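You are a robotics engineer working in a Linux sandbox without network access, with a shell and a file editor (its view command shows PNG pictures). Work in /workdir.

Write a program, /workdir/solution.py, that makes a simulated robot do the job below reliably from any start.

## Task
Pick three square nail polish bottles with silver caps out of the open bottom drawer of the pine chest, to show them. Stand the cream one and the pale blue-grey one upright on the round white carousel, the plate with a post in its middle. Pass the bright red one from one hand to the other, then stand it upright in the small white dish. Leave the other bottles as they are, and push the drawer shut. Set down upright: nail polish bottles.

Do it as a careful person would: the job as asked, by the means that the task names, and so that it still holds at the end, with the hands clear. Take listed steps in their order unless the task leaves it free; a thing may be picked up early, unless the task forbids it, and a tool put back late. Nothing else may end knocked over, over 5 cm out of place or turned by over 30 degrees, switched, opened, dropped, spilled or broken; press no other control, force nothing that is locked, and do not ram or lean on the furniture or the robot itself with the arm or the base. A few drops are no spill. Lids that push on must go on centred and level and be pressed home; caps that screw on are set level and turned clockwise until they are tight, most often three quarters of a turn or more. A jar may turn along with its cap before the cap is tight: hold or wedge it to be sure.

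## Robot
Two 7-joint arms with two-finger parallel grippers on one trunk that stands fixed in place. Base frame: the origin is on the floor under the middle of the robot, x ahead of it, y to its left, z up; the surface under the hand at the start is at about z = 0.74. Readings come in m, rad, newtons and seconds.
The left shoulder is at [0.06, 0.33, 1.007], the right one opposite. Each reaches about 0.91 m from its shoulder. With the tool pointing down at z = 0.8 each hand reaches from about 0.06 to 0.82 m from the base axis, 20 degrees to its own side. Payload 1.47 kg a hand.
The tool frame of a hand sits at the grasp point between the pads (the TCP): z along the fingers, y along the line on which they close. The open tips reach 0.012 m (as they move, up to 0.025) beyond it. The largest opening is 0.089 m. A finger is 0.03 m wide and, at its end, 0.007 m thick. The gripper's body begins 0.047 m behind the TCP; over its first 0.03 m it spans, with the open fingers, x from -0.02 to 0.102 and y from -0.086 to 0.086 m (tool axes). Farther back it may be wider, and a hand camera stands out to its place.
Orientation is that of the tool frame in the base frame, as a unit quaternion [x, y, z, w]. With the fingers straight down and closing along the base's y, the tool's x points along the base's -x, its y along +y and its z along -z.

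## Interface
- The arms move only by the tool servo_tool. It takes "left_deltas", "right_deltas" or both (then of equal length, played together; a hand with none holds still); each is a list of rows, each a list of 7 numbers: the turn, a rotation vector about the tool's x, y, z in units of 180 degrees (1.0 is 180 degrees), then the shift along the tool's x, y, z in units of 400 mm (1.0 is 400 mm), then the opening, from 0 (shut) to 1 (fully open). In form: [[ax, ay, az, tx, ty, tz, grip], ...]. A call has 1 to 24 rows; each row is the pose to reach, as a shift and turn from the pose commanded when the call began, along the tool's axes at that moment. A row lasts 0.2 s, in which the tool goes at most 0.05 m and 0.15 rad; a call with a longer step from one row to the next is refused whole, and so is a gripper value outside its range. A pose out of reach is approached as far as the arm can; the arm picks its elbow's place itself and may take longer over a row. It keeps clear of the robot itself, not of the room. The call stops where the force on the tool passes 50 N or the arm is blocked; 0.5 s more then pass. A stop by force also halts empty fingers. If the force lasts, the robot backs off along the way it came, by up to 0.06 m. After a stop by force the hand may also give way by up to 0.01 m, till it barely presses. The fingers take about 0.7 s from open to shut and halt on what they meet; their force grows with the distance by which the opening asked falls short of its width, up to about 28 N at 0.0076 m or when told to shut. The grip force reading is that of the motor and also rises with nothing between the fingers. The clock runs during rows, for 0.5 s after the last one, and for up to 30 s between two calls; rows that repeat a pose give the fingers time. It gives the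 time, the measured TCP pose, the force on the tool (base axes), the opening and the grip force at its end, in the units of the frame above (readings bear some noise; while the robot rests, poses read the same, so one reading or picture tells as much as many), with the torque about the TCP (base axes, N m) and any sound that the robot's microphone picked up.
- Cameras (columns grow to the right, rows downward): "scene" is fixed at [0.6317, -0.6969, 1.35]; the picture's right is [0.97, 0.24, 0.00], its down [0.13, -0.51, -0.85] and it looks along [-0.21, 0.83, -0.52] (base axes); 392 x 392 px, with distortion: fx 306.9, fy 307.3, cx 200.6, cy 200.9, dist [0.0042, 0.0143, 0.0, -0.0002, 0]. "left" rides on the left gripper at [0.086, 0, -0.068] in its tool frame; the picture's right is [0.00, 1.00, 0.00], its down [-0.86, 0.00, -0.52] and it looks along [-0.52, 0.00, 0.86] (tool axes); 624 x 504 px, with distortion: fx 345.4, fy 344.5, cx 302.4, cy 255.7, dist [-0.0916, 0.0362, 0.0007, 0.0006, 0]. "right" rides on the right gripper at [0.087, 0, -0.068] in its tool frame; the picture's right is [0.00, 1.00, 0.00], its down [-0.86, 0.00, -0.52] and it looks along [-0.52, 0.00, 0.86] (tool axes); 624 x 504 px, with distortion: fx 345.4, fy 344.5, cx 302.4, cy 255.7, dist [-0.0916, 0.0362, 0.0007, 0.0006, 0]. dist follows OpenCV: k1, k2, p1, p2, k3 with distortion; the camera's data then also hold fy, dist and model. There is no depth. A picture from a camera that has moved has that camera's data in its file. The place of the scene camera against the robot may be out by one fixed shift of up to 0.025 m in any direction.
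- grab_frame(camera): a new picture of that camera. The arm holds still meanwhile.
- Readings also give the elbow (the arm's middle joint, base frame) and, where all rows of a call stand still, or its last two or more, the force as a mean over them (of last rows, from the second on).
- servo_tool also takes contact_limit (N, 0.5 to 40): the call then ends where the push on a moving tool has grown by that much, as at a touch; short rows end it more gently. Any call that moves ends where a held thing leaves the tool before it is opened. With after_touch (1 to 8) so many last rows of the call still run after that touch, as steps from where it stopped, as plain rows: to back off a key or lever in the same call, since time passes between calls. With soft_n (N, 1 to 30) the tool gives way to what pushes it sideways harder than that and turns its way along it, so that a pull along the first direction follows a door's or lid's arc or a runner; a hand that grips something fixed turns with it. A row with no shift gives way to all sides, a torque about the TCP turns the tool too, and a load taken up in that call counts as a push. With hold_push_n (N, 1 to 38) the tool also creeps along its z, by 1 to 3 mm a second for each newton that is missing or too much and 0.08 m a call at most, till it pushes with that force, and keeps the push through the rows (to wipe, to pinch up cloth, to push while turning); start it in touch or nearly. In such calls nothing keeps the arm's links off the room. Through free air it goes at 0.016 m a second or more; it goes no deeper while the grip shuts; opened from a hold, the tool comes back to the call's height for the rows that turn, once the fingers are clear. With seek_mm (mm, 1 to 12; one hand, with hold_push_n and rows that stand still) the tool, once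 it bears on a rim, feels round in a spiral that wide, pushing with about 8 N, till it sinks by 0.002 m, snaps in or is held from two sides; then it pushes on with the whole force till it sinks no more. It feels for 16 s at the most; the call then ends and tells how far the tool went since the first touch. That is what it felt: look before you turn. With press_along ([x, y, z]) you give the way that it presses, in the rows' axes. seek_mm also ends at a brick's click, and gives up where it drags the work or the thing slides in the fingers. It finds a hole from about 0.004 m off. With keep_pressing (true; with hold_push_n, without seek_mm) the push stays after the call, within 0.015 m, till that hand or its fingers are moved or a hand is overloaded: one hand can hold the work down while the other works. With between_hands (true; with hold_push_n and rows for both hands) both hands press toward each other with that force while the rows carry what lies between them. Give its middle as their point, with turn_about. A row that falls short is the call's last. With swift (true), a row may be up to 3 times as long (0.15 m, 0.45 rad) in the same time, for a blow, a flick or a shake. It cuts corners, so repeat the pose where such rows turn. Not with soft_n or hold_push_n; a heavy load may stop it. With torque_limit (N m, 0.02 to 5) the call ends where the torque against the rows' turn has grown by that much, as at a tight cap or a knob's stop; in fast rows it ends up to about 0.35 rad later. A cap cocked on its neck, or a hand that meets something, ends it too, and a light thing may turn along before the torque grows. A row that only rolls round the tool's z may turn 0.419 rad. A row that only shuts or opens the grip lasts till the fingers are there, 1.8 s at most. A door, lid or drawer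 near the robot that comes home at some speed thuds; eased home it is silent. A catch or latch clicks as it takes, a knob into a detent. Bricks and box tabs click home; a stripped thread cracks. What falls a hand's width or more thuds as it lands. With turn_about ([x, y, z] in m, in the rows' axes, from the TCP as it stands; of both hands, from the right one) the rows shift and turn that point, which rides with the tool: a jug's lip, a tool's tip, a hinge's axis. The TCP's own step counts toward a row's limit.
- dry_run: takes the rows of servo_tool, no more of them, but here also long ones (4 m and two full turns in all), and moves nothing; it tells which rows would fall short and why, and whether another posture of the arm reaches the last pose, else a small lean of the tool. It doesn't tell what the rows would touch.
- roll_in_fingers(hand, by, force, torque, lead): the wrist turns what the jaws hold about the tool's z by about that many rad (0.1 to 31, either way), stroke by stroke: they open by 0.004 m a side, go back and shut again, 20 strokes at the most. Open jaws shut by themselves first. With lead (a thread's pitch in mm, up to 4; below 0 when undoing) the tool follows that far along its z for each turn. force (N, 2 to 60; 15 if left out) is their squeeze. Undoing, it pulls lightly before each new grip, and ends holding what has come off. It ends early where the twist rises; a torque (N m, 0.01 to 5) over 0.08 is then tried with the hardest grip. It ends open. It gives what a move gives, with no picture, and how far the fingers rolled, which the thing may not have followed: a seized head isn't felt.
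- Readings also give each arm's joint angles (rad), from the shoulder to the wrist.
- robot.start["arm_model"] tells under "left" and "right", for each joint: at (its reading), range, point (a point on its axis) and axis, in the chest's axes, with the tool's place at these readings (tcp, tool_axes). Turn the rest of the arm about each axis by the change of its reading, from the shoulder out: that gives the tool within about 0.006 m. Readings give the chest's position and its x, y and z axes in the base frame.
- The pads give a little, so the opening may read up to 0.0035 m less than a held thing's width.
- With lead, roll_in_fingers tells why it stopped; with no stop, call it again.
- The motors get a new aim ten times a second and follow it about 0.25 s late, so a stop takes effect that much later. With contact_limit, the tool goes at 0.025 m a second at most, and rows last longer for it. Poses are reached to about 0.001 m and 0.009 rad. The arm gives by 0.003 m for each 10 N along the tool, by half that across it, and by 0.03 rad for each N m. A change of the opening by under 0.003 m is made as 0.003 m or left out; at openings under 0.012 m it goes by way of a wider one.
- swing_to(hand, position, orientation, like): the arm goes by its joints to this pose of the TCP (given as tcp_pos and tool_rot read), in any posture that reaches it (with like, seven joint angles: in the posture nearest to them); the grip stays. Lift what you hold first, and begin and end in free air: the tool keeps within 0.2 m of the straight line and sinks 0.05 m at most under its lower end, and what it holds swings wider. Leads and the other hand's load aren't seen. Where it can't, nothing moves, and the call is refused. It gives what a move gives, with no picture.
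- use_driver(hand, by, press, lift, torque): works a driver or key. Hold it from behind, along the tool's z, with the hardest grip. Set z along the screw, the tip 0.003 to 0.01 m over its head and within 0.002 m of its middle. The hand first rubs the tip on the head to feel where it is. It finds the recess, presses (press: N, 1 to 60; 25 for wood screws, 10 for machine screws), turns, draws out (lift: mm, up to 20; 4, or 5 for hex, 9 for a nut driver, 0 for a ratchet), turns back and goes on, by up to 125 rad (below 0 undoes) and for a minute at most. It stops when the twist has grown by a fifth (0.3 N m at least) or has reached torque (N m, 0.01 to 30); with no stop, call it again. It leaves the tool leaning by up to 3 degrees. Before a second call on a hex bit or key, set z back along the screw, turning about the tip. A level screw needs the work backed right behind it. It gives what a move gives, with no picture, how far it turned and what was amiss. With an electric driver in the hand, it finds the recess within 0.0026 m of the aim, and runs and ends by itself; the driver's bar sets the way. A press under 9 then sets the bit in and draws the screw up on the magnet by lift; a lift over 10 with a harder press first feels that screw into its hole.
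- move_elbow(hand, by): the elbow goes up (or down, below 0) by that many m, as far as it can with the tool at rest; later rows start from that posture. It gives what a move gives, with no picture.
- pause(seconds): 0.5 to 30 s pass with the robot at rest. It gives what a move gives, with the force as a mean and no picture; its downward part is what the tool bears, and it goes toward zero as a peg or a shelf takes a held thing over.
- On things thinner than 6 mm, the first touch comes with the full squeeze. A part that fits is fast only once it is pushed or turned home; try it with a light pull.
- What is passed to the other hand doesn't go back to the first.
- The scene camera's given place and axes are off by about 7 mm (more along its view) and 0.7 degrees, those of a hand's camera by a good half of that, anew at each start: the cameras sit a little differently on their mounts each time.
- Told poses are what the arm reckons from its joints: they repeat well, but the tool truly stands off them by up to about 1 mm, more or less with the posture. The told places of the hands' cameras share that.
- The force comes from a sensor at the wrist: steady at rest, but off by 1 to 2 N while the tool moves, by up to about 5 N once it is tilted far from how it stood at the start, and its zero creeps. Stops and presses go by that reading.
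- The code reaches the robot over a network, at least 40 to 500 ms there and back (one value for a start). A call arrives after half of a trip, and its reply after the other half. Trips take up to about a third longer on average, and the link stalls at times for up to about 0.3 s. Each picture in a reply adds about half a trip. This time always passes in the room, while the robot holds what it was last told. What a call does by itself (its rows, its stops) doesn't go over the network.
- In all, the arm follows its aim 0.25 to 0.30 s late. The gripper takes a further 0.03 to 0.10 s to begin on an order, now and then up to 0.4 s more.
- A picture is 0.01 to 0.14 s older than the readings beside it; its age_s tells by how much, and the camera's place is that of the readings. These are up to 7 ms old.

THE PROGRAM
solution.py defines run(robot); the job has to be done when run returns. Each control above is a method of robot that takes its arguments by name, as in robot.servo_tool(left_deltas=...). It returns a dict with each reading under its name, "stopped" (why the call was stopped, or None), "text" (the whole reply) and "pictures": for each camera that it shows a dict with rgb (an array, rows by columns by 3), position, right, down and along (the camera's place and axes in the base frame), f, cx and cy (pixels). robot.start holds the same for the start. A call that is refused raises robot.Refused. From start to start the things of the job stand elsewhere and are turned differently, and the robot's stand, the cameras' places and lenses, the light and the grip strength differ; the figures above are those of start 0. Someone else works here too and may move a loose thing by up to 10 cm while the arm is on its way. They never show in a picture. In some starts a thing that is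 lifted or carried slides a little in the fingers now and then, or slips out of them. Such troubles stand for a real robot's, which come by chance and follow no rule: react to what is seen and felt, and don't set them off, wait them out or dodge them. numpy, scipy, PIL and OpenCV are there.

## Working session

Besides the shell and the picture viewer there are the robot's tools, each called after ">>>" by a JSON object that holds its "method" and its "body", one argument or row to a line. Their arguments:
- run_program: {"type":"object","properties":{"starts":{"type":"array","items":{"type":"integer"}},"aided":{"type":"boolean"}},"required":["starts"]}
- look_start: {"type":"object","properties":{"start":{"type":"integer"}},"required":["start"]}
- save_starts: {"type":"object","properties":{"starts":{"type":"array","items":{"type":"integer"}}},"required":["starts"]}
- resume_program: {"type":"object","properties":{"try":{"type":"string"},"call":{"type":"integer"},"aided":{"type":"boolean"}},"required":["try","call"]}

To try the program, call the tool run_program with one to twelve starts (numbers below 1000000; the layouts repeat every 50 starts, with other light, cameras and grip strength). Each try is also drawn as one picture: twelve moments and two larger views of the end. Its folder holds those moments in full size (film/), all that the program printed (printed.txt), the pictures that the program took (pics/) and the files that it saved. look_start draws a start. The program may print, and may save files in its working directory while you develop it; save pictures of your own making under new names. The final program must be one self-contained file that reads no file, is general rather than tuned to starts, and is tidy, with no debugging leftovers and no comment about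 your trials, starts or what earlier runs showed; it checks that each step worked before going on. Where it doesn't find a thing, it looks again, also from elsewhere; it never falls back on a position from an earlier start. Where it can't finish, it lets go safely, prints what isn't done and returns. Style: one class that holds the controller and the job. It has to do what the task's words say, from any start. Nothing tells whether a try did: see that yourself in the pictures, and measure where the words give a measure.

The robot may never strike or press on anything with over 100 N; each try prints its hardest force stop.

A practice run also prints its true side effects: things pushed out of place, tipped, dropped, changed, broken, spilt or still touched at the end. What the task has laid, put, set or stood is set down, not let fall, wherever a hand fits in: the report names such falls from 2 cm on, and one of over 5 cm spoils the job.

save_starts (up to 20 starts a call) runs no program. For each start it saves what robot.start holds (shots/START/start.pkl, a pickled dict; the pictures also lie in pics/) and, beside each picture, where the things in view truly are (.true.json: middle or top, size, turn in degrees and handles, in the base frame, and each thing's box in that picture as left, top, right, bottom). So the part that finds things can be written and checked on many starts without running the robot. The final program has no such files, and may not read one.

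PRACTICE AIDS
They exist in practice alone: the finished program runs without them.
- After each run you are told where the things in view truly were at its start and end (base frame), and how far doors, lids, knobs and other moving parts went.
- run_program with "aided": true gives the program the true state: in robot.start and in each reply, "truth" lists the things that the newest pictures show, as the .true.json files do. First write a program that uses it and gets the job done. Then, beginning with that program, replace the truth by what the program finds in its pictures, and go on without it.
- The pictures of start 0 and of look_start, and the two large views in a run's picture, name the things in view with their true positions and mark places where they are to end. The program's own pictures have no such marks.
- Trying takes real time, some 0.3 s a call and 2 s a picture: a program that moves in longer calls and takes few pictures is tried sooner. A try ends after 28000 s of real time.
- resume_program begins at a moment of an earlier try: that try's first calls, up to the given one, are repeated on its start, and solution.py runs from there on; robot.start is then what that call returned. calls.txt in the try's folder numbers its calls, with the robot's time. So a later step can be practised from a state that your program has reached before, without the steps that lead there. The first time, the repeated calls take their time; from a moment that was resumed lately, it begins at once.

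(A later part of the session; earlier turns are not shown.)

>>> {"method": "run_program", "body": {
  "starts": [20,21,22,23,24,25,26,27,28,29]
}}

```text
start 20: the program ran to its end; ended at 203 s after 121 calls; force stops 0; side effects: none; picture: runs/016_start20/film.png
truly, at the start (base frame, m): nail polish bottle middle [0.716, 0.174, 0.827], turned -78.0 degrees; polish carousel top [0.36, 0.25, 0.758], turned -90.0 degrees; nail polish bottle middle [0.752, 0.166, 0.828], turned -84.0 degrees; nail polish bottle middle [0.739, 0.125, 0.828], turned -90.0 degrees; trinket dish middle [0.277, -0.127, 0.752], turned -179.0 degrees; bottom drawer middle [0.693, 0.052, 0.831], slid to 0.253 (shut 0.0, open 0.27); brush cap middle [0.595, -0.062, 0.836], turned -60.0 degrees; brush cap middle [0.595, 0.029, 0.84], turned -94.0 degrees; brush cap middle [0.596, 0.057, 0.84], turned -94.0 degrees; carousel plate middle [0.36, 0.25, 0.767], turned to -0.0 degrees (shut 0.0, open 360.0); brush cap middle [0.598, 0.085, 0.84], turned -94.0 degrees; brush cap middle [0.631, -0.019, 0.833], turned -120.0 degrees; brush cap middle [0.642, 0.034, 0.843], turned -98.0 degrees; brush cap middle [0.639, 0.006, 0.833], turned -50.0 degrees; brush cap middle [0.602, 0.175, 0.84], turned -94.0 degrees; brush cap middle [0.657, -0.013, 0.833], turned -90.0 degrees
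truly, at the end (base frame, m): nail polish bottle middle [0.312, 0.24, 0.784], turned -18.0 degrees; nail polish bottle middle [0.378, 0.202, 0.785], turned -24.0 degrees; nail polish bottle middle [0.278, -0.129, 0.774], turned -170.0 degrees; trinket dish middle [0.277, -0.127, 0.752], turned -179.0 degrees; bottom drawer middle [0.946, 0.052, 0.831], slid to 0.0 (shut 0.0, open 0.27); brush cap middle [0.312, 0.24, 0.8], turned -18.0 degrees; brush cap middle [0.378, 0.202, 0.801], turned -24.0 degrees; brush cap middle [0.278, -0.129, 0.791], turned -170.0 degrees; carousel plate middle [0.36, 0.25, 0.767], turned to 1.3 degrees (shut 0.0, open 360.0); practice nail middle [0.51, -0.26, 0.753], turned -90.0 degrees; practice nail middle [0.51, -0.2, 0.753], turned -90.0 degrees; swatch plate middle [0.5, 0.34, 0.745], turned -90.0 degrees; practice nail middle [0.51, -0.32, 0.753], turned -90.0 degrees; brush cap middle [0.62, -0.195, 0.78], turned -90.0 degrees; buffing block middle [0.58, 0.34, 0.752], turned -86.0 degrees; foam pad middle [0.51, -0.45, 0.75]
truly, parts that move: bottom drawer slides from 0 (shut) to 270 (open) mm: 253 at the start, -0 to 253 on the way, 0 at the end; carousel plate turns from 0 (shut) to 360 (open) degrees: -0 at the start, -0 to 1.3 on the way, 1.3 at the end; middle drawer slides from 0 (shut) to 270 (open) mm: 0 at the start, 0 to 0 on the way, 0 at the end

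start 21: the program ran to its end; ended at 206 s after 124 calls; force stops 0; side effects: none; picture: runs/016_start21/film.png
truly, at the start (base frame, m): nail polish bottle middle [0.716, 0.124, 0.827], turned -78.0 degrees; polish carousel top [0.36, 0.2, 0.758], turned -90.0 degrees; nail polish bottle middle [0.752, 0.116, 0.828], turned -84.0 degrees; nail polish bottle middle [0.739, 0.075, 0.828], turned -90.0 degrees; trinket dish middle [0.445, -0.009, 0.752], turned -104.0 degrees; bottom drawer middle [0.693, 0.002, 0.831], slid to 0.253 (shut 0.0, open 0.27); brush cap middle [0.567, -0.029, 0.84], turned -94.0 degrees; brush cap middle [0.595, -0.112, 0.836], turned -60.0 degrees; brush cap middle [0.595, -0.021, 0.84], turned -94.0 degrees; brush cap middle [0.57, 0.015, 0.84], turned -94.0 degrees; brush cap middle [0.596, 0.007, 0.84], turned -94.0 degrees; brush cap middle [0.631, -0.069, 0.833], turned -120.0 degrees; brush cap middle [0.639, -0.044, 0.833], turned -50.0 degrees; brush cap middle [0.598, 0.035, 0.84], turned -94.0 degrees; nail polish bottle middle [0.595, -0.021, 0.826], turned -94.0 degrees; brush cap middle [0.642, -0.016, 0.843], turned -98.0 degrees
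truly, at the end (base frame, m): nail polish bottle middle [0.312, 0.19, 0.784], turned -17.0 degrees; nail polish bottle middle [0.378, 0.153, 0.785], turned -23.0 degrees; nail polish bottle middle [0.443, -0.008, 0.774], turned 140.0 degrees; trinket dish middle [0.445, -0.009, 0.752], turned -104.0 degrees; bottom drawer middle [0.946, 0.002, 0.831], slid to -0.0 (shut 0.0, open 0.27); brush cap middle [0.378, 0.153, 0.801], turned -23.0 degrees; carousel plate middle [0.36, 0.2, 0.767], turned to 1.0 degrees (shut 0.0, open 360.0); swatch plate middle [0.5, 0.29, 0.745], turned -90.0 degrees; practice nail middle [0.51, -0.25, 0.753], turned -90.0 degrees; practice nail middle [0.51, -0.31, 0.753], turned -90.0 degrees; brush cap middle [0.443, -0.008, 0.791], turned 140.0 degrees; practice nail middle [0.51, -0.37, 0.753], turned -90.0 degrees; brush cap middle [0.62, -0.245, 0.78], turned -90.0 degrees; buffing block middle [0.58, 0.29, 0.752], turned -86.0 degrees; top coat bottle middle [0.62, -0.245, 0.765], turned -90.0 degrees; foam pad middle [0.51, -0.5, 0.75]
truly, parts that move: bottom drawer slides from 0 (shut) to 270 (open) mm: 253 at the start, -0 to 253 on the way, -0 at the end; carousel plate turns from 0 (shut) to 360 (open) degrees: -0 at the start, -0 to 1 on the way, 1 at the end

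start 22: the program ran to its end; ended at 193 s after 121 calls; force stops 0; side effects: none; picture: runs/016_start22/film.png
truly, at the start (base frame, m): nail polish bottle middle [0.716, 0.075, 0.827], turned -78.0 degrees; polish carousel top [0.36, 0.15, 0.758], turned -90.0 degrees; nail polish bottle middle [0.752, 0.067, 0.828], turned -84.0 degrees; nail polish bottle middle [0.739, 0.025, 0.828], turned -90.0 degrees; trinket dish middle [0.372, -0.312, 0.752], turned 20.0 degrees; bottom drawer middle [0.693, -0.047, 0.831], slid to 0.253 (shut 0.0, open 0.27); brush cap middle [0.567, -0.079, 0.84], turned -94.0 degrees; brush cap middle [0.57, -0.035, 0.84], turned -94.0 degrees; brush cap middle [0.595, -0.162, 0.836], turned -60.0 degrees; brush cap middle [0.595, -0.071, 0.84], turned -94.0 degrees; nail polish bottle middle [0.567, -0.079, 0.826], turned -94.0 degrees; brush cap middle [0.596, -0.043, 0.84], turned -94.0 degrees; brush cap middle [0.573, 0.011, 0.84], turned -94.0 degrees; brush cap middle [0.598, -0.015, 0.84], turned -94.0 degrees; nail polish bottle middle [0.57, -0.035, 0.826], turned -94.0 degrees; nail polish bottle middle [0.595, -0.162, 0.823], turned -60.0 degrees
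truly, at the end (base frame, m): nail polish bottle middle [0.313, 0.145, 0.784], turned -18.0 degrees; polish carousel top [0.36, 0.15, 0.758], turned -89.0 degrees; nail polish bottle middle [0.379, 0.108, 0.785], turned -24.0 degrees; nail polish bottle middle [0.372, -0.311, 0.774], turned 150.0 degrees; trinket dish middle [0.372, -0.312, 0.752], turned 20.0 degrees; bottom drawer middle [0.946, -0.047, 0.831], slid to 0.0 (shut 0.0, open 0.27); brush cap middle [0.372, -0.311, 0.791], turned 150.0 degrees; brush cap middle [0.313, 0.145, 0.8], turned -18.0 degrees; brush cap middle [0.379, 0.108, 0.801], turned -24.0 degrees; carousel plate middle [0.36, 0.15, 0.767], turned to 1.0 degrees (shut 0.0, open 360.0); swatch plate middle [0.5, 0.24, 0.745], turned -90.0 degrees; practice nail middle [0.51, -0.3, 0.753], turned -90.0 degrees; practice nail middle [0.51, -0.36, 0.753], turned -90.0 degrees; brush cap middle [0.62, -0.295, 0.78], turned -90.0 degrees; buffing block middle [0.58, 0.24, 0.752], turned -86.0 degrees; practice nail middle [0.51, -0.42, 0.753], turned -90.0 degrees
truly, parts that move: bottom drawer slides from 0 (shut) to 270 (open) mm: 253 at the start, -0 to 253 on the way, 0 at the end; carousel plate turns from 0 (shut) to 360 (open) degrees: -0 at the start, -0 to 1.2 on the way, 1 at the end

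start 23: the program ran to its end; ended at 196 s after 123 calls; force stops 0; side effects: none; picture: runs/016_start23/film.png
truly, at the start (base frame, m): nail polish bottle middle [0.716, 0.174, 0.827], turned -78.0 degrees; polish carousel top [0.36, 0.25, 0.758], turned -90.0 degrees; nail polish bottle middle [0.752, 0.166, 0.828], turned -84.0 degrees; nail polish bottle middle [0.739, 0.125, 0.828], turned -90.0 degrees; trinket dish middle [0.336, -0.176, 0.752], turned 179.0 degrees; bottom drawer middle [0.693, 0.052, 0.831], slid to 0.253 (shut 0.0, open 0.27); brush cap middle [0.575, 0.144, 0.84], turned -94.0 degrees; carousel plate middle [0.36, 0.25, 0.767], turned to -0.0 degrees (shut 0.0, open 360.0); brush cap middle [0.567, 0.021, 0.84], turned -94.0 degrees; brush cap middle [0.573, 0.111, 0.84], turned -94.0 degrees; brush cap middle [0.595, -0.062, 0.836], turned -60.0 degrees; brush cap middle [0.602, 0.175, 0.84], turned -94.0 degrees; brush cap middle [0.57, 0.065, 0.84], turned -94.0 degrees; brush cap middle [0.595, 0.029, 0.84], turned -94.0 degrees; brush cap middle [0.596, 0.057, 0.84], turned -94.0 degrees; brush cap middle [0.598, 0.085, 0.84], turned -94.0 degrees
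truly, at the end (base frame, m): nail polish bottle middle [0.315, 0.244, 0.784], turned -18.0 degrees; nail polish bottle middle [0.382, 0.207, 0.785], turned -24.0 degrees; nail polish bottle middle [0.334, -0.176, 0.774], turned -180.0 degrees; trinket dish middle [0.336, -0.176, 0.752], turned 179.0 degrees; bottom drawer middle [0.946, 0.052, 0.831], slid to 0.0 (shut 0.0, open 0.27); brush cap middle [0.315, 0.244, 0.8], turned -18.0 degrees; brush cap middle [0.382, 0.207, 0.801], turned -24.0 degrees; brush cap middle [0.334, -0.176, 0.791], turned -180.0 degrees; carousel plate middle [0.36, 0.25, 0.767], turned to 1.0 degrees (shut 0.0, open 360.0); practice nail middle [0.51, -0.26, 0.753], turned -90.0 degrees; practice nail middle [0.51, -0.2, 0.753], turned -90.0 degrees; swatch plate middle [0.5, 0.34, 0.745], turned -90.0 degrees; practice nail middle [0.51, -0.32, 0.753], turned -90.0 degrees; brush cap middle [0.62, -0.195, 0.78], turned -90.0 degrees; buffing block middle [0.58, 0.34, 0.752], turned -86.0 degrees; foam pad middle [0.51, -0.45, 0.75]
truly, parts that move: bottom drawer slides from 0 (shut) to 270 (open) mm: 253 at the start, -0 to 253 on the way, 0 at the end; carousel plate turns from 0 (shut) to 360 (open) degrees: -0 at the start, -0 to 1 on the way, 1 at the end

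start 24: the program ran to its end; ended at 193 s after 122 calls; force stops 0; side effects: none; picture: runs/016_start24/film.png
truly, at the start (base frame, m): nail polish bottle middle [0.716, 0.074, 0.827], turned -78.0 degrees; polish carousel top [0.36, 0.15, 0.758], turned -90.0 degrees; nail polish bottle middle [0.752, 0.066, 0.828], turned -84.0 degrees; nail polish bottle middle [0.739, 0.025, 0.828], turned -90.0 degrees; trinket dish middle [0.253, -0.243, 0.752], turned -102.0 degrees; bottom drawer middle [0.693, -0.048, 0.831], slid to 0.253 (shut 0.0, open 0.27); brush cap middle [0.567, -0.079, 0.84], turned -94.0 degrees; brush cap middle [0.57, -0.035, 0.84], turned -94.0 degrees; brush cap middle [0.595, -0.162, 0.836], turned -60.0 degrees; brush cap middle [0.595, -0.071, 0.84], turned -94.0 degrees; brush cap middle [0.596, -0.043, 0.84], turned -94.0 degrees; nail polish bottle middle [0.567, -0.079, 0.826], turned -94.0 degrees; brush cap middle [0.573, 0.011, 0.84], turned -94.0 degrees; brush cap middle [0.598, -0.015, 0.84], turned -94.0 degrees; brush cap middle [0.631, -0.119, 0.833], turned -120.0 degrees; nail polish bottle middle [0.595, -0.071, 0.826], turned -94.0 degrees
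truly, at the end (base frame, m): nail polish bottle middle [0.311, 0.144, 0.784], turned -18.0 degrees; polish carousel top [0.36, 0.15, 0.758], turned -89.0 degrees; nail polish bottle middle [0.376, 0.108, 0.785], turned -24.0 degrees; nail polish bottle middle [0.251, -0.245, 0.774], turned 170.0 degrees; trinket dish middle [0.253, -0.243, 0.752], turned -102.0 degrees; bottom drawer middle [0.946, -0.048, 0.831], slid to 0.0 (shut 0.0, open 0.27); brush cap middle [0.251, -0.245, 0.791], turned 170.0 degrees; brush cap middle [0.376, 0.108, 0.801], turned -24.0 degrees; carousel plate middle [0.36, 0.15, 0.767], turned to 1.0 degrees (shut 0.0, open 360.0); swatch plate middle [0.5, 0.24, 0.745], turned -90.0 degrees; practice nail middle [0.51, -0.3, 0.753], turned -90.0 degrees; practice nail middle [0.51, -0.36, 0.753], turned -90.0 degrees; brush cap middle [0.62, -0.295, 0.78], turned -90.0 degrees; buffing block middle [0.58, 0.24, 0.752], turned -86.0 degrees; practice nail middle [0.51, -0.42, 0.753], turned -90.0 degrees; top coat bottle middle [0.62, -0.295, 0.765], turned -90.0 degrees
truly, parts that move: bottom drawer slides from 0 (shut) to 270 (open) mm: 253 at the start, -0 to 253 on the way, 0 at the end; carousel plate turns from 0 (shut) to 360 (open) degrees: -0 at the start, -0 to 1 on the way, 1 at the end

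start 25: the program ran to its end; ended at 213 s after 123 calls; force stops 0; side effects: none; picture: runs/016_start25/film.png
truly, at the start (base frame, m): nail polish bottle middle [0.716, 0.124, 0.827], turned -78.0 degrees; polish carousel top [0.36, 0.2, 0.758], turned -90.0 degrees; nail polish bottle middle [0.752, 0.116, 0.828], turned -84.0 degrees; nail polish bottle middle [0.739, 0.075, 0.828], turned -90.0 degrees; trinket dish middle [0.383, -0.375, 0.752], turned -46.0 degrees; bottom drawer middle [0.693, 0.002, 0.831], slid to 0.253 (shut 0.0, open 0.27); brush cap middle [0.595, -0.112, 0.836], turned -60.0 degrees; brush cap middle [0.567, -0.029, 0.84], turned -94.0 degrees; brush cap middle [0.595, -0.021, 0.84], turned -94.0 degrees; brush cap middle [0.631, -0.069, 0.833], turned -120.0 degrees; brush cap middle [0.575, 0.094, 0.84], turned -94.0 degrees; brush cap middle [0.57, 0.015, 0.84], turned -94.0 degrees; nail polish bottle middle [0.567, -0.029, 0.826], turned -94.0 degrees; brush cap middle [0.602, 0.125, 0.84], turned -94.0 degrees; brush cap middle [0.596, 0.007, 0.84], turned -94.0 degrees; brush cap middle [0.573, 0.061, 0.84], turned -94.0 degrees
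truly, at the end (base frame, m): nail polish bottle middle [0.313, 0.192, 0.784], turned -18.0 degrees; nail polish bottle middle [0.379, 0.156, 0.785], turned -24.0 degrees; nail polish bottle middle [0.382, -0.372, 0.774], turned 140.0 degrees; trinket dish middle [0.383, -0.375, 0.752], turned -46.0 degrees; bottom drawer middle [0.946, 0.002, 0.831], slid to 0.0 (shut 0.0, open 0.27); brush cap middle [0.313, 0.192, 0.8], turned -18.0 degrees; brush cap middle [0.379, 0.156, 0.801], turned -24.0 degrees; brush cap middle [0.382, -0.372, 0.791], turned 140.0 degrees; carousel plate middle [0.36, 0.2, 0.767], turned to 1.0 degrees (shut 0.0, open 360.0); swatch plate middle [0.5, 0.29, 0.745], turned -90.0 degrees; practice nail middle [0.51, -0.25, 0.753], turned -90.0 degrees; practice nail middle [0.51, -0.31, 0.753], turned -90.0 degrees; practice nail middle [0.51, -0.37, 0.753], turned -90.0 degrees; brush cap middle [0.62, -0.245, 0.78], turned -90.0 degrees; buffing block middle [0.58, 0.29, 0.752], turned -86.0 degrees; top coat bottle middle [0.62, -0.245, 0.765], turned -90.0 degrees
truly, parts that move: bottom drawer slides from 0 (shut) to 270 (open) mm: 253 at the start, -0 to 253 on the way, 0 at the end; carousel plate turns from 0 (shut) to 360 (open) degrees: -0 at the start, -0 to 1.2 on the way, 1 at the end; remover pump head slides from 0 (shut) to 12 (open) mm: -0 at the start, -0 to -0 on the way, -0 at the end

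start 26: the program ran to its end; ended at 213 s after 139 calls; force stops 0; side effects: none; picture: runs/016_start26/film.png
truly, at the start (base frame, m): nail polish bottle middle [0.766, 0.124, 0.827], turned -78.0 degrees; polish carousel top [0.41, 0.2, 0.758], turned -90.0 degrees; nail polish bottle middle [0.802, 0.116, 0.828], turned -84.0 degrees; nail polish bottle middle [0.789, 0.075, 0.828], turned -90.0 degrees; trinket dish middle [0.417, -0.069, 0.752], turned 46.0 degrees; bottom drawer middle [0.743, 0.002, 0.831], slid to 0.253 (shut 0.0, open 0.27); carousel plate middle [0.41, 0.2, 0.767], turned to -0.0 degrees (shut 0.0, open 360.0); brush cap middle [0.617, -0.029, 0.84], turned -94.0 degrees; brush cap middle [0.625, 0.094, 0.84], turned -94.0 degrees; brush cap middle [0.652, 0.125, 0.84], turned -94.0 degrees; brush cap middle [0.645, -0.112, 0.836], turned -60.0 degrees; brush cap middle [0.623, 0.061, 0.84], turned -94.0 degrees; brush cap middle [0.62, 0.015, 0.84], turned -94.0 degrees; brush cap middle [0.645, -0.021, 0.84], turned -94.0 degrees; nail polish bottle middle [0.617, -0.029, 0.826], turned -94.0 degrees; nail polish bottle middle [0.625, 0.094, 0.827], turned -94.0 degrees
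truly, at the end (base frame, m): nail polish bottle middle [0.363, 0.196, 0.784], turned -20.0 degrees; polish carousel top [0.41, 0.2, 0.758], turned -89.0 degrees; nail polish bottle middle [0.428, 0.16, 0.785], turned -23.0 degrees; nail polish bottle middle [0.416, -0.065, 0.774], turned -170.0 degrees; trinket dish middle [0.417, -0.069, 0.752], turned 46.0 degrees; bottom drawer middle [0.996, 0.002, 0.831], slid to 0.0 (shut 0.0, open 0.27); brush cap middle [0.363, 0.196, 0.8], turned -20.0 degrees; brush cap middle [0.428, 0.16, 0.801], turned -23.0 degrees; carousel plate middle [0.41, 0.2, 0.767], turned to 0.7 degrees (shut 0.0, open 360.0); brush cap middle [0.416, -0.065, 0.791], turned -170.0 degrees; swatch plate middle [0.55, 0.29, 0.745], turned -90.0 degrees; practice nail middle [0.56, -0.25, 0.753], turned -90.0 degrees; practice nail middle [0.56, -0.31, 0.753], turned -90.0 degrees; practice nail middle [0.56, -0.37, 0.753], turned -90.0 degrees; brush cap middle [0.67, -0.245, 0.78], turned -90.0 degrees; buffing block middle [0.63, 0.29, 0.752], turned -86.0 degrees
truly, parts that move: bottom drawer slides from 0 (shut) to 270 (open) mm: 253 at the start, -0 to 253 on the way, 0 at the end; carousel plate turns from 0 (shut) to 360 (open) degrees: -0 at the start, -0 to 0.7 on the way, 0.7 at the end
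Setback (stand the cream bottle on the carousel): the bottle slipped out of the left hand

start 27: the program ran to its end; ended at 227 s after 121 calls; force stops 0; side effects: none; picture: runs/016_start27/film.png
truly, at the start (base frame, m): nail polish bottle middle [0.716, 0.124, 0.827], turned -78.0 degrees; polish carousel top [0.36, 0.2, 0.758], turned -90.0 degrees; nail polish bottle middle [0.752, 0.116, 0.828], turned -84.0 degrees; nail polish bottle middle [0.739, 0.075, 0.828], turned -90.0 degrees; trinket dish middle [0.353, -0.089, 0.752], turned -39.0 degrees; bottom drawer middle [0.693, 0.002, 0.831], slid to 0.253 (shut 0.0, open 0.27); brush cap middle [0.567, -0.029, 0.84], turned -94.0 degrees; brush cap middle [0.57, 0.015, 0.84], turned -94.0 degrees; brush cap middle [0.595, -0.112, 0.836], turned -60.0 degrees; brush cap middle [0.595, -0.021, 0.84], turned -94.0 degrees; nail polish bottle middle [0.567, -0.029, 0.826], turned -94.0 degrees; brush cap middle [0.596, 0.007, 0.84], turned -94.0 degrees; brush cap middle [0.573, 0.061, 0.84], turned -94.0 degrees; nail polish bottle middle [0.57, 0.015, 0.826], turned -94.0 degrees; nail polish bottle middle [0.595, -0.112, 0.823], turned -60.0 degrees; brush cap middle [0.598, 0.035, 0.84], turned -94.0 degrees
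truly, at the end (base frame, m): nail polish bottle middle [0.309, 0.192, 0.784], turned -18.0 degrees; polish carousel top [0.36, 0.2, 0.758], turned -89.0 degrees; nail polish bottle middle [0.375, 0.155, 0.785], turned -24.0 degrees; nail polish bottle middle [0.352, -0.091, 0.774], turned -170.0 degrees; trinket dish middle [0.353, -0.089, 0.752], turned -39.0 degrees; bottom drawer middle [0.946, 0.002, 0.831], slid to 0.0 (shut 0.0, open 0.27); brush cap middle [0.309, 0.192, 0.8], turned -18.0 degrees; brush cap middle [0.375, 0.155, 0.801], turned -24.0 degrees; carousel plate middle [0.36, 0.2, 0.767], turned to 0.7 degrees (shut 0.0, open 360.0); brush cap middle [0.352, -0.091, 0.791], turned -170.0 degrees; swatch plate middle [0.5, 0.29, 0.745], turned -90.0 degrees; practice nail middle [0.51, -0.25, 0.753], turned -90.0 degrees; practice nail middle [0.51, -0.31, 0.753], turned -90.0 degrees; practice nail middle [0.51, -0.37, 0.753], turned -90.0 degrees; brush cap middle [0.62, -0.245, 0.78], turned -90.0 degrees; buffing block middle [0.58, 0.29, 0.752], turned -86.0 degrees
truly, parts that move: bottom drawer slides from 0 (shut) to 270 (open) mm: 253 at the start, -0 to 253 on the way, 0 at the end; carousel plate turns from 0 (shut) to 360 (open) degrees: -0 at the start, -0 to 0.7 on the way, 0.7 at the end

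start 28: the program ran to its end; ended at 215 s after 141 calls; force stops 0; side effects: none; picture: runs/016_start28/film.png
truly, at the start (base frame, m): nail polish bottle middle [0.716, 0.124, 0.827], turned -78.0 degrees; polish carousel top [0.36, 0.2, 0.758], turned -90.0 degrees; nail polish bottle middle [0.752, 0.116, 0.828], turned -84.0 degrees; nail polish bottle middle [0.739, 0.075, 0.828], turned -90.0 degrees; trinket dish middle [0.378, -0.086, 0.752], turned 3.0 degrees; bottom drawer middle [0.693, 0.002, 0.831], slid to 0.253 (shut 0.0, open 0.27); brush cap middle [0.567, -0.029, 0.84], turned -94.0 degrees; brush cap middle [0.602, 0.125, 0.84], turned -94.0 degrees; brush cap middle [0.57, 0.015, 0.84], turned -94.0 degrees; carousel plate middle [0.36, 0.2, 0.767], turned to -0.0 degrees (shut 0.0, open 360.0); brush cap middle [0.575, 0.094, 0.84], turned -94.0 degrees; brush cap middle [0.595, -0.112, 0.836], turned -60.0 degrees; brush cap middle [0.595, -0.021, 0.84], turned -94.0 degrees; brush cap middle [0.596, 0.007, 0.84], turned -94.0 degrees; brush cap middle [0.573, 0.061, 0.84], turned -94.0 degrees; swatch plate middle [0.5, 0.29, 0.745], turned -90.0 degrees
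truly, at the end (base frame, m): nail polish bottle middle [0.381, 0.154, 0.785], turned -24.0 degrees; nail polish bottle middle [0.376, -0.083, 0.774], turned -170.0 degrees; trinket dish middle [0.378, -0.086, 0.752], turned 3.0 degrees; bottom drawer middle [0.946, 0.002, 0.831], slid to 0.0 (shut 0.0, open 0.27); brush cap middle [0.381, 0.154, 0.801], turned -24.0 degrees; carousel plate middle [0.36, 0.2, 0.767], turned to 1.3 degrees (shut 0.0, open 360.0); brush cap middle [0.376, -0.083, 0.791], turned -170.0 degrees; swatch plate middle [0.5, 0.29, 0.745], turned -90.0 degrees; practice nail middle [0.51, -0.25, 0.753], turned -90.0 degrees; practice nail middle [0.51, -0.31, 0.753], turned -90.0 degrees; practice nail middle [0.51, -0.37, 0.753], turned -90.0 degrees; brush cap middle [0.62, -0.245, 0.78], turned -90.0 degrees; buffing block middle [0.58, 0.29, 0.752], turned -86.0 degrees; top coat bottle middle [0.62, -0.245, 0.765], turned -90.0 degrees; foam pad middle [0.51, -0.5, 0.75]; brush cap middle [0.69, -0.245, 0.78], turned -90.0 degrees
truly, parts that move: bottom drawer slides from 0 (shut) to 270 (open) mm: 253 at the start, -0 to 253 on the way, 0 at the end; carousel plate turns from 0 (shut) to 360 (open) degrees: -0 at the start, -0 to 1.3 on the way, 1.3 at the end
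Setback (stand the cream bottle on the carousel): the bottle slipped out of the left hand

start 29: the program ran to its end; ended at 222 s after 122 calls; force stops 0; side effects: none; picture: runs/016_start29/film.png
truly, at the start (base frame, m): nail polish bottle middle [0.766, 0.175, 0.827], turned -78.0 degrees; polish carousel top [0.41, 0.25, 0.758], turned -90.0 degrees; nail polish bottle middle [0.802, 0.167, 0.828], turned -84.0 degrees; nail polish bottle middle [0.789, 0.125, 0.828], turned -90.0 degrees; trinket dish middle [0.301, -0.171, 0.752], turned 112.0 degrees; bottom drawer middle [0.743, 0.053, 0.831], slid to 0.253 (shut 0.0, open 0.27); carousel plate middle [0.41, 0.25, 0.767], turned to -0.0 degrees (shut 0.0, open 360.0); brush cap middle [0.617, 0.021, 0.84], turned -94.0 degrees; brush cap middle [0.645, -0.062, 0.836], turned -60.0 degrees; brush cap middle [0.625, 0.145, 0.84], turned -94.0 degrees; brush cap middle [0.62, 0.065, 0.84], turned -94.0 degrees; brush cap middle [0.652, 0.175, 0.84], turned -94.0 degrees; brush cap middle [0.645, 0.029, 0.84], turned -94.0 degrees; brush cap middle [0.623, 0.111, 0.84], turned -94.0 degrees; swatch plate middle [0.55, 0.34, 0.745], turned -90.0 degrees; nail polish bottle middle [0.617, 0.021, 0.826], turned -94.0 degrees
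truly, at the end (base frame, m): nail polish bottle middle [0.362, 0.24, 0.784], turned -17.0 degrees; polish carousel top [0.41, 0.25, 0.758], turned -89.0 degrees; nail polish bottle middle [0.428, 0.204, 0.785], turned -24.0 degrees; nail polish bottle middle [0.3, -0.173, 0.774], turned -180.0 degrees; trinket dish middle [0.301, -0.171, 0.752], turned 112.0 degrees; bottom drawer middle [0.996, 0.053, 0.831], slid to 0.0 (shut 0.0, open 0.27); brush cap middle [0.362, 0.24, 0.8], turned -17.0 degrees; brush cap middle [0.428, 0.204, 0.801], turned -24.0 degrees; brush cap middle [0.3, -0.173, 0.791], turned -180.0 degrees; carousel plate middle [0.41, 0.25, 0.767], turned to 1.0 degrees (shut 0.0, open 360.0); practice nail middle [0.56, -0.26, 0.753], turned -90.0 degrees; practice nail middle [0.56, -0.2, 0.753], turned -90.0 degrees; practice nail middle [0.56, -0.32, 0.753], turned -90.0 degrees; swatch plate middle [0.55, 0.34, 0.745], turned -90.0 degrees; brush cap middle [0.67, -0.195, 0.78], turned -90.0 degrees; foam pad middle [0.56, -0.45, 0.75]
truly, parts that move: bottom drawer slides from 0 (shut) to 270 (open) mm: 253 at the start, -0 to 253 on the way, 0 at the end; carousel plate turns from 0 (shut) to 360 (open) degrees: -0 at the start, -0 to 1 on the way, 1 at the end
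```

```bash
cd /workdir; cmp solution.py dev/job.py && echo same; cat runs/016_start28/printed.txt; ls runs/016_start28 runs/016_start28/pics | tr '\n' ' '; echo; grep -n grab runs/016_start28/calls.txt | cut -c1-80 | tr '\n' ';'
```

```text
same
Setback (stand the cream bottle on the carousel): the bottle slipped out of the left hand
runs/016_start28: calls.txt film film.png pics printed.txt solution.py  runs/016_start28/pics: 000_left.json 000_left.png 000_right.json 000_right.png 000_scene.json 000_scene.png 004_right.json 004_right.png 009_left.json 009_left.png 013_left.json 013_left.png 016_left.json 016_left.png 018_left.json 018_left.png 020_left.json 020_left.png 023_left.json 023_left.png 027_left.json 027_left.png 032_left.json 032_left.png 040_left.json 040_left.png 042_left.json 042_left.png 044_left.json 044_left.png 047_left.json 047_left.png 051_left.json 051_left.png 056_left.json 056_left.png 066_left.json 066_left.png 068_left.json 068_left.png 073_left.json 073_left.png 077_left.json 077_left.png 079_left.json 079_left.png 081_left.json 081_left.png 084_left.json 084_left.png 088_left.json 088_left.png 090_left.json 090_left.png 101_left.json 101_left.png 103_left.json 103_left.png 108_left.json 108_left.png 112_left.json 112_left.png 114_left.json 114_left.png 116_left.json 116_left.png 118_left.json 118_left.png 123_left.json 123_left.png 125_left.json 125_left.png 134_left.json 134_left.png 146_right.json 146_right.png 151_right.json 151_right.png 
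4:4 4.5 s grab_frame;8:8 8.0 s grab_frame;11:11 13.5 s grab_frame;13:13 17.3 s grab_frame;15:15 19.0 s grab_frame;17:17 20.9 s grab_frame;19:19 22.6 s grab_frame;23:23 26.7 s grab_frame;27:27 29.8 s grab_frame;33:33 39.7 s grab_frame;35:35 41.4 s grab_frame;37:37 43.1 s grab_frame;39:39 44.9 s grab_frame;43:43 48.2 s grab_frame;47:47 51.3 s grab_frame;55:55 66.8 s grab_frame;57:57 69.0 s grab_frame;61:61 75.5 s grab_frame;64:64 81.0 s grab_frame;66:66 82.8 s grab_frame;68:68 84.7 s grab_frame;70:70 86.2 s grab_frame;74:74 89.8 s grab_frame;76:76 90.9 s grab_frame;84:84 106.3 s grab_frame;86:86 108.5 s grab_frame;90:90 114.8 s grab_frame;93:93 120.0 s grab_frame;95:95 121.7 s grab_frame;97:97 123.6 s grab_frame;99:99 125.3 s grab_frame;103:103 128.8 s grab_frame;105:105 129.9 s grab_frame;112:112 145.1 s grab_frame;122:122 165.0 s grab_frame;126:126 171.7 s grab_frame;
```

View /workdir/runs/016_start28/film.png

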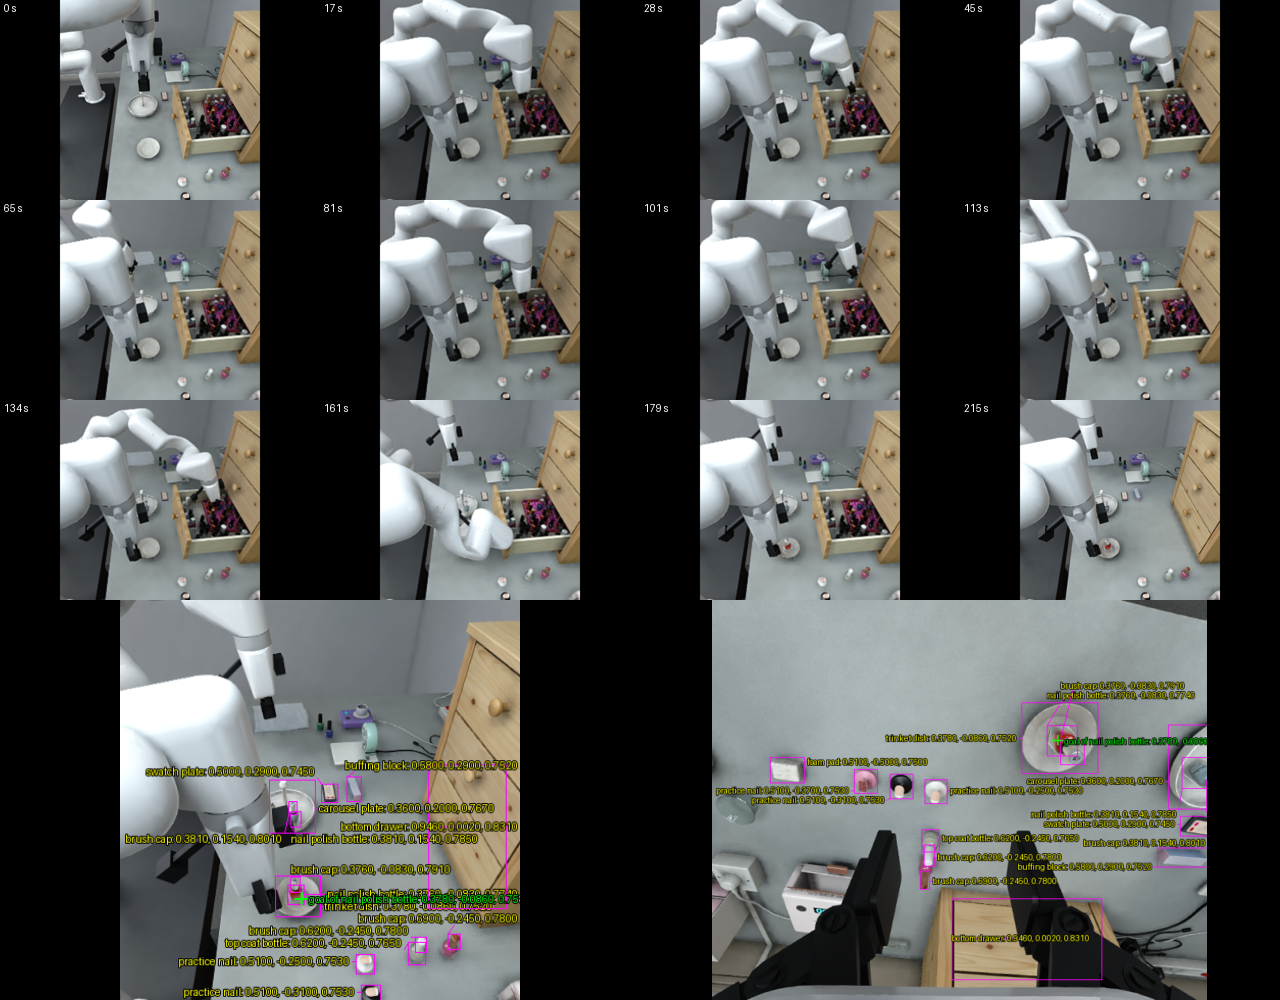

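```bash
cd /workdir/runs/016_start28; python3 - <<'E'
from PIL import Image
names=['pics/073_left.png','pics/108_left.png','pics/146_right.png','pics/151_right.png']
W=Image.new('RGB',(1248,1008))
for k,n in enumerate(names): W.paste(Image.open(n),(624*(k%2),504*(k//2)))
W.save('/tmp/s28.png')
E
```

```text
(no output)
```

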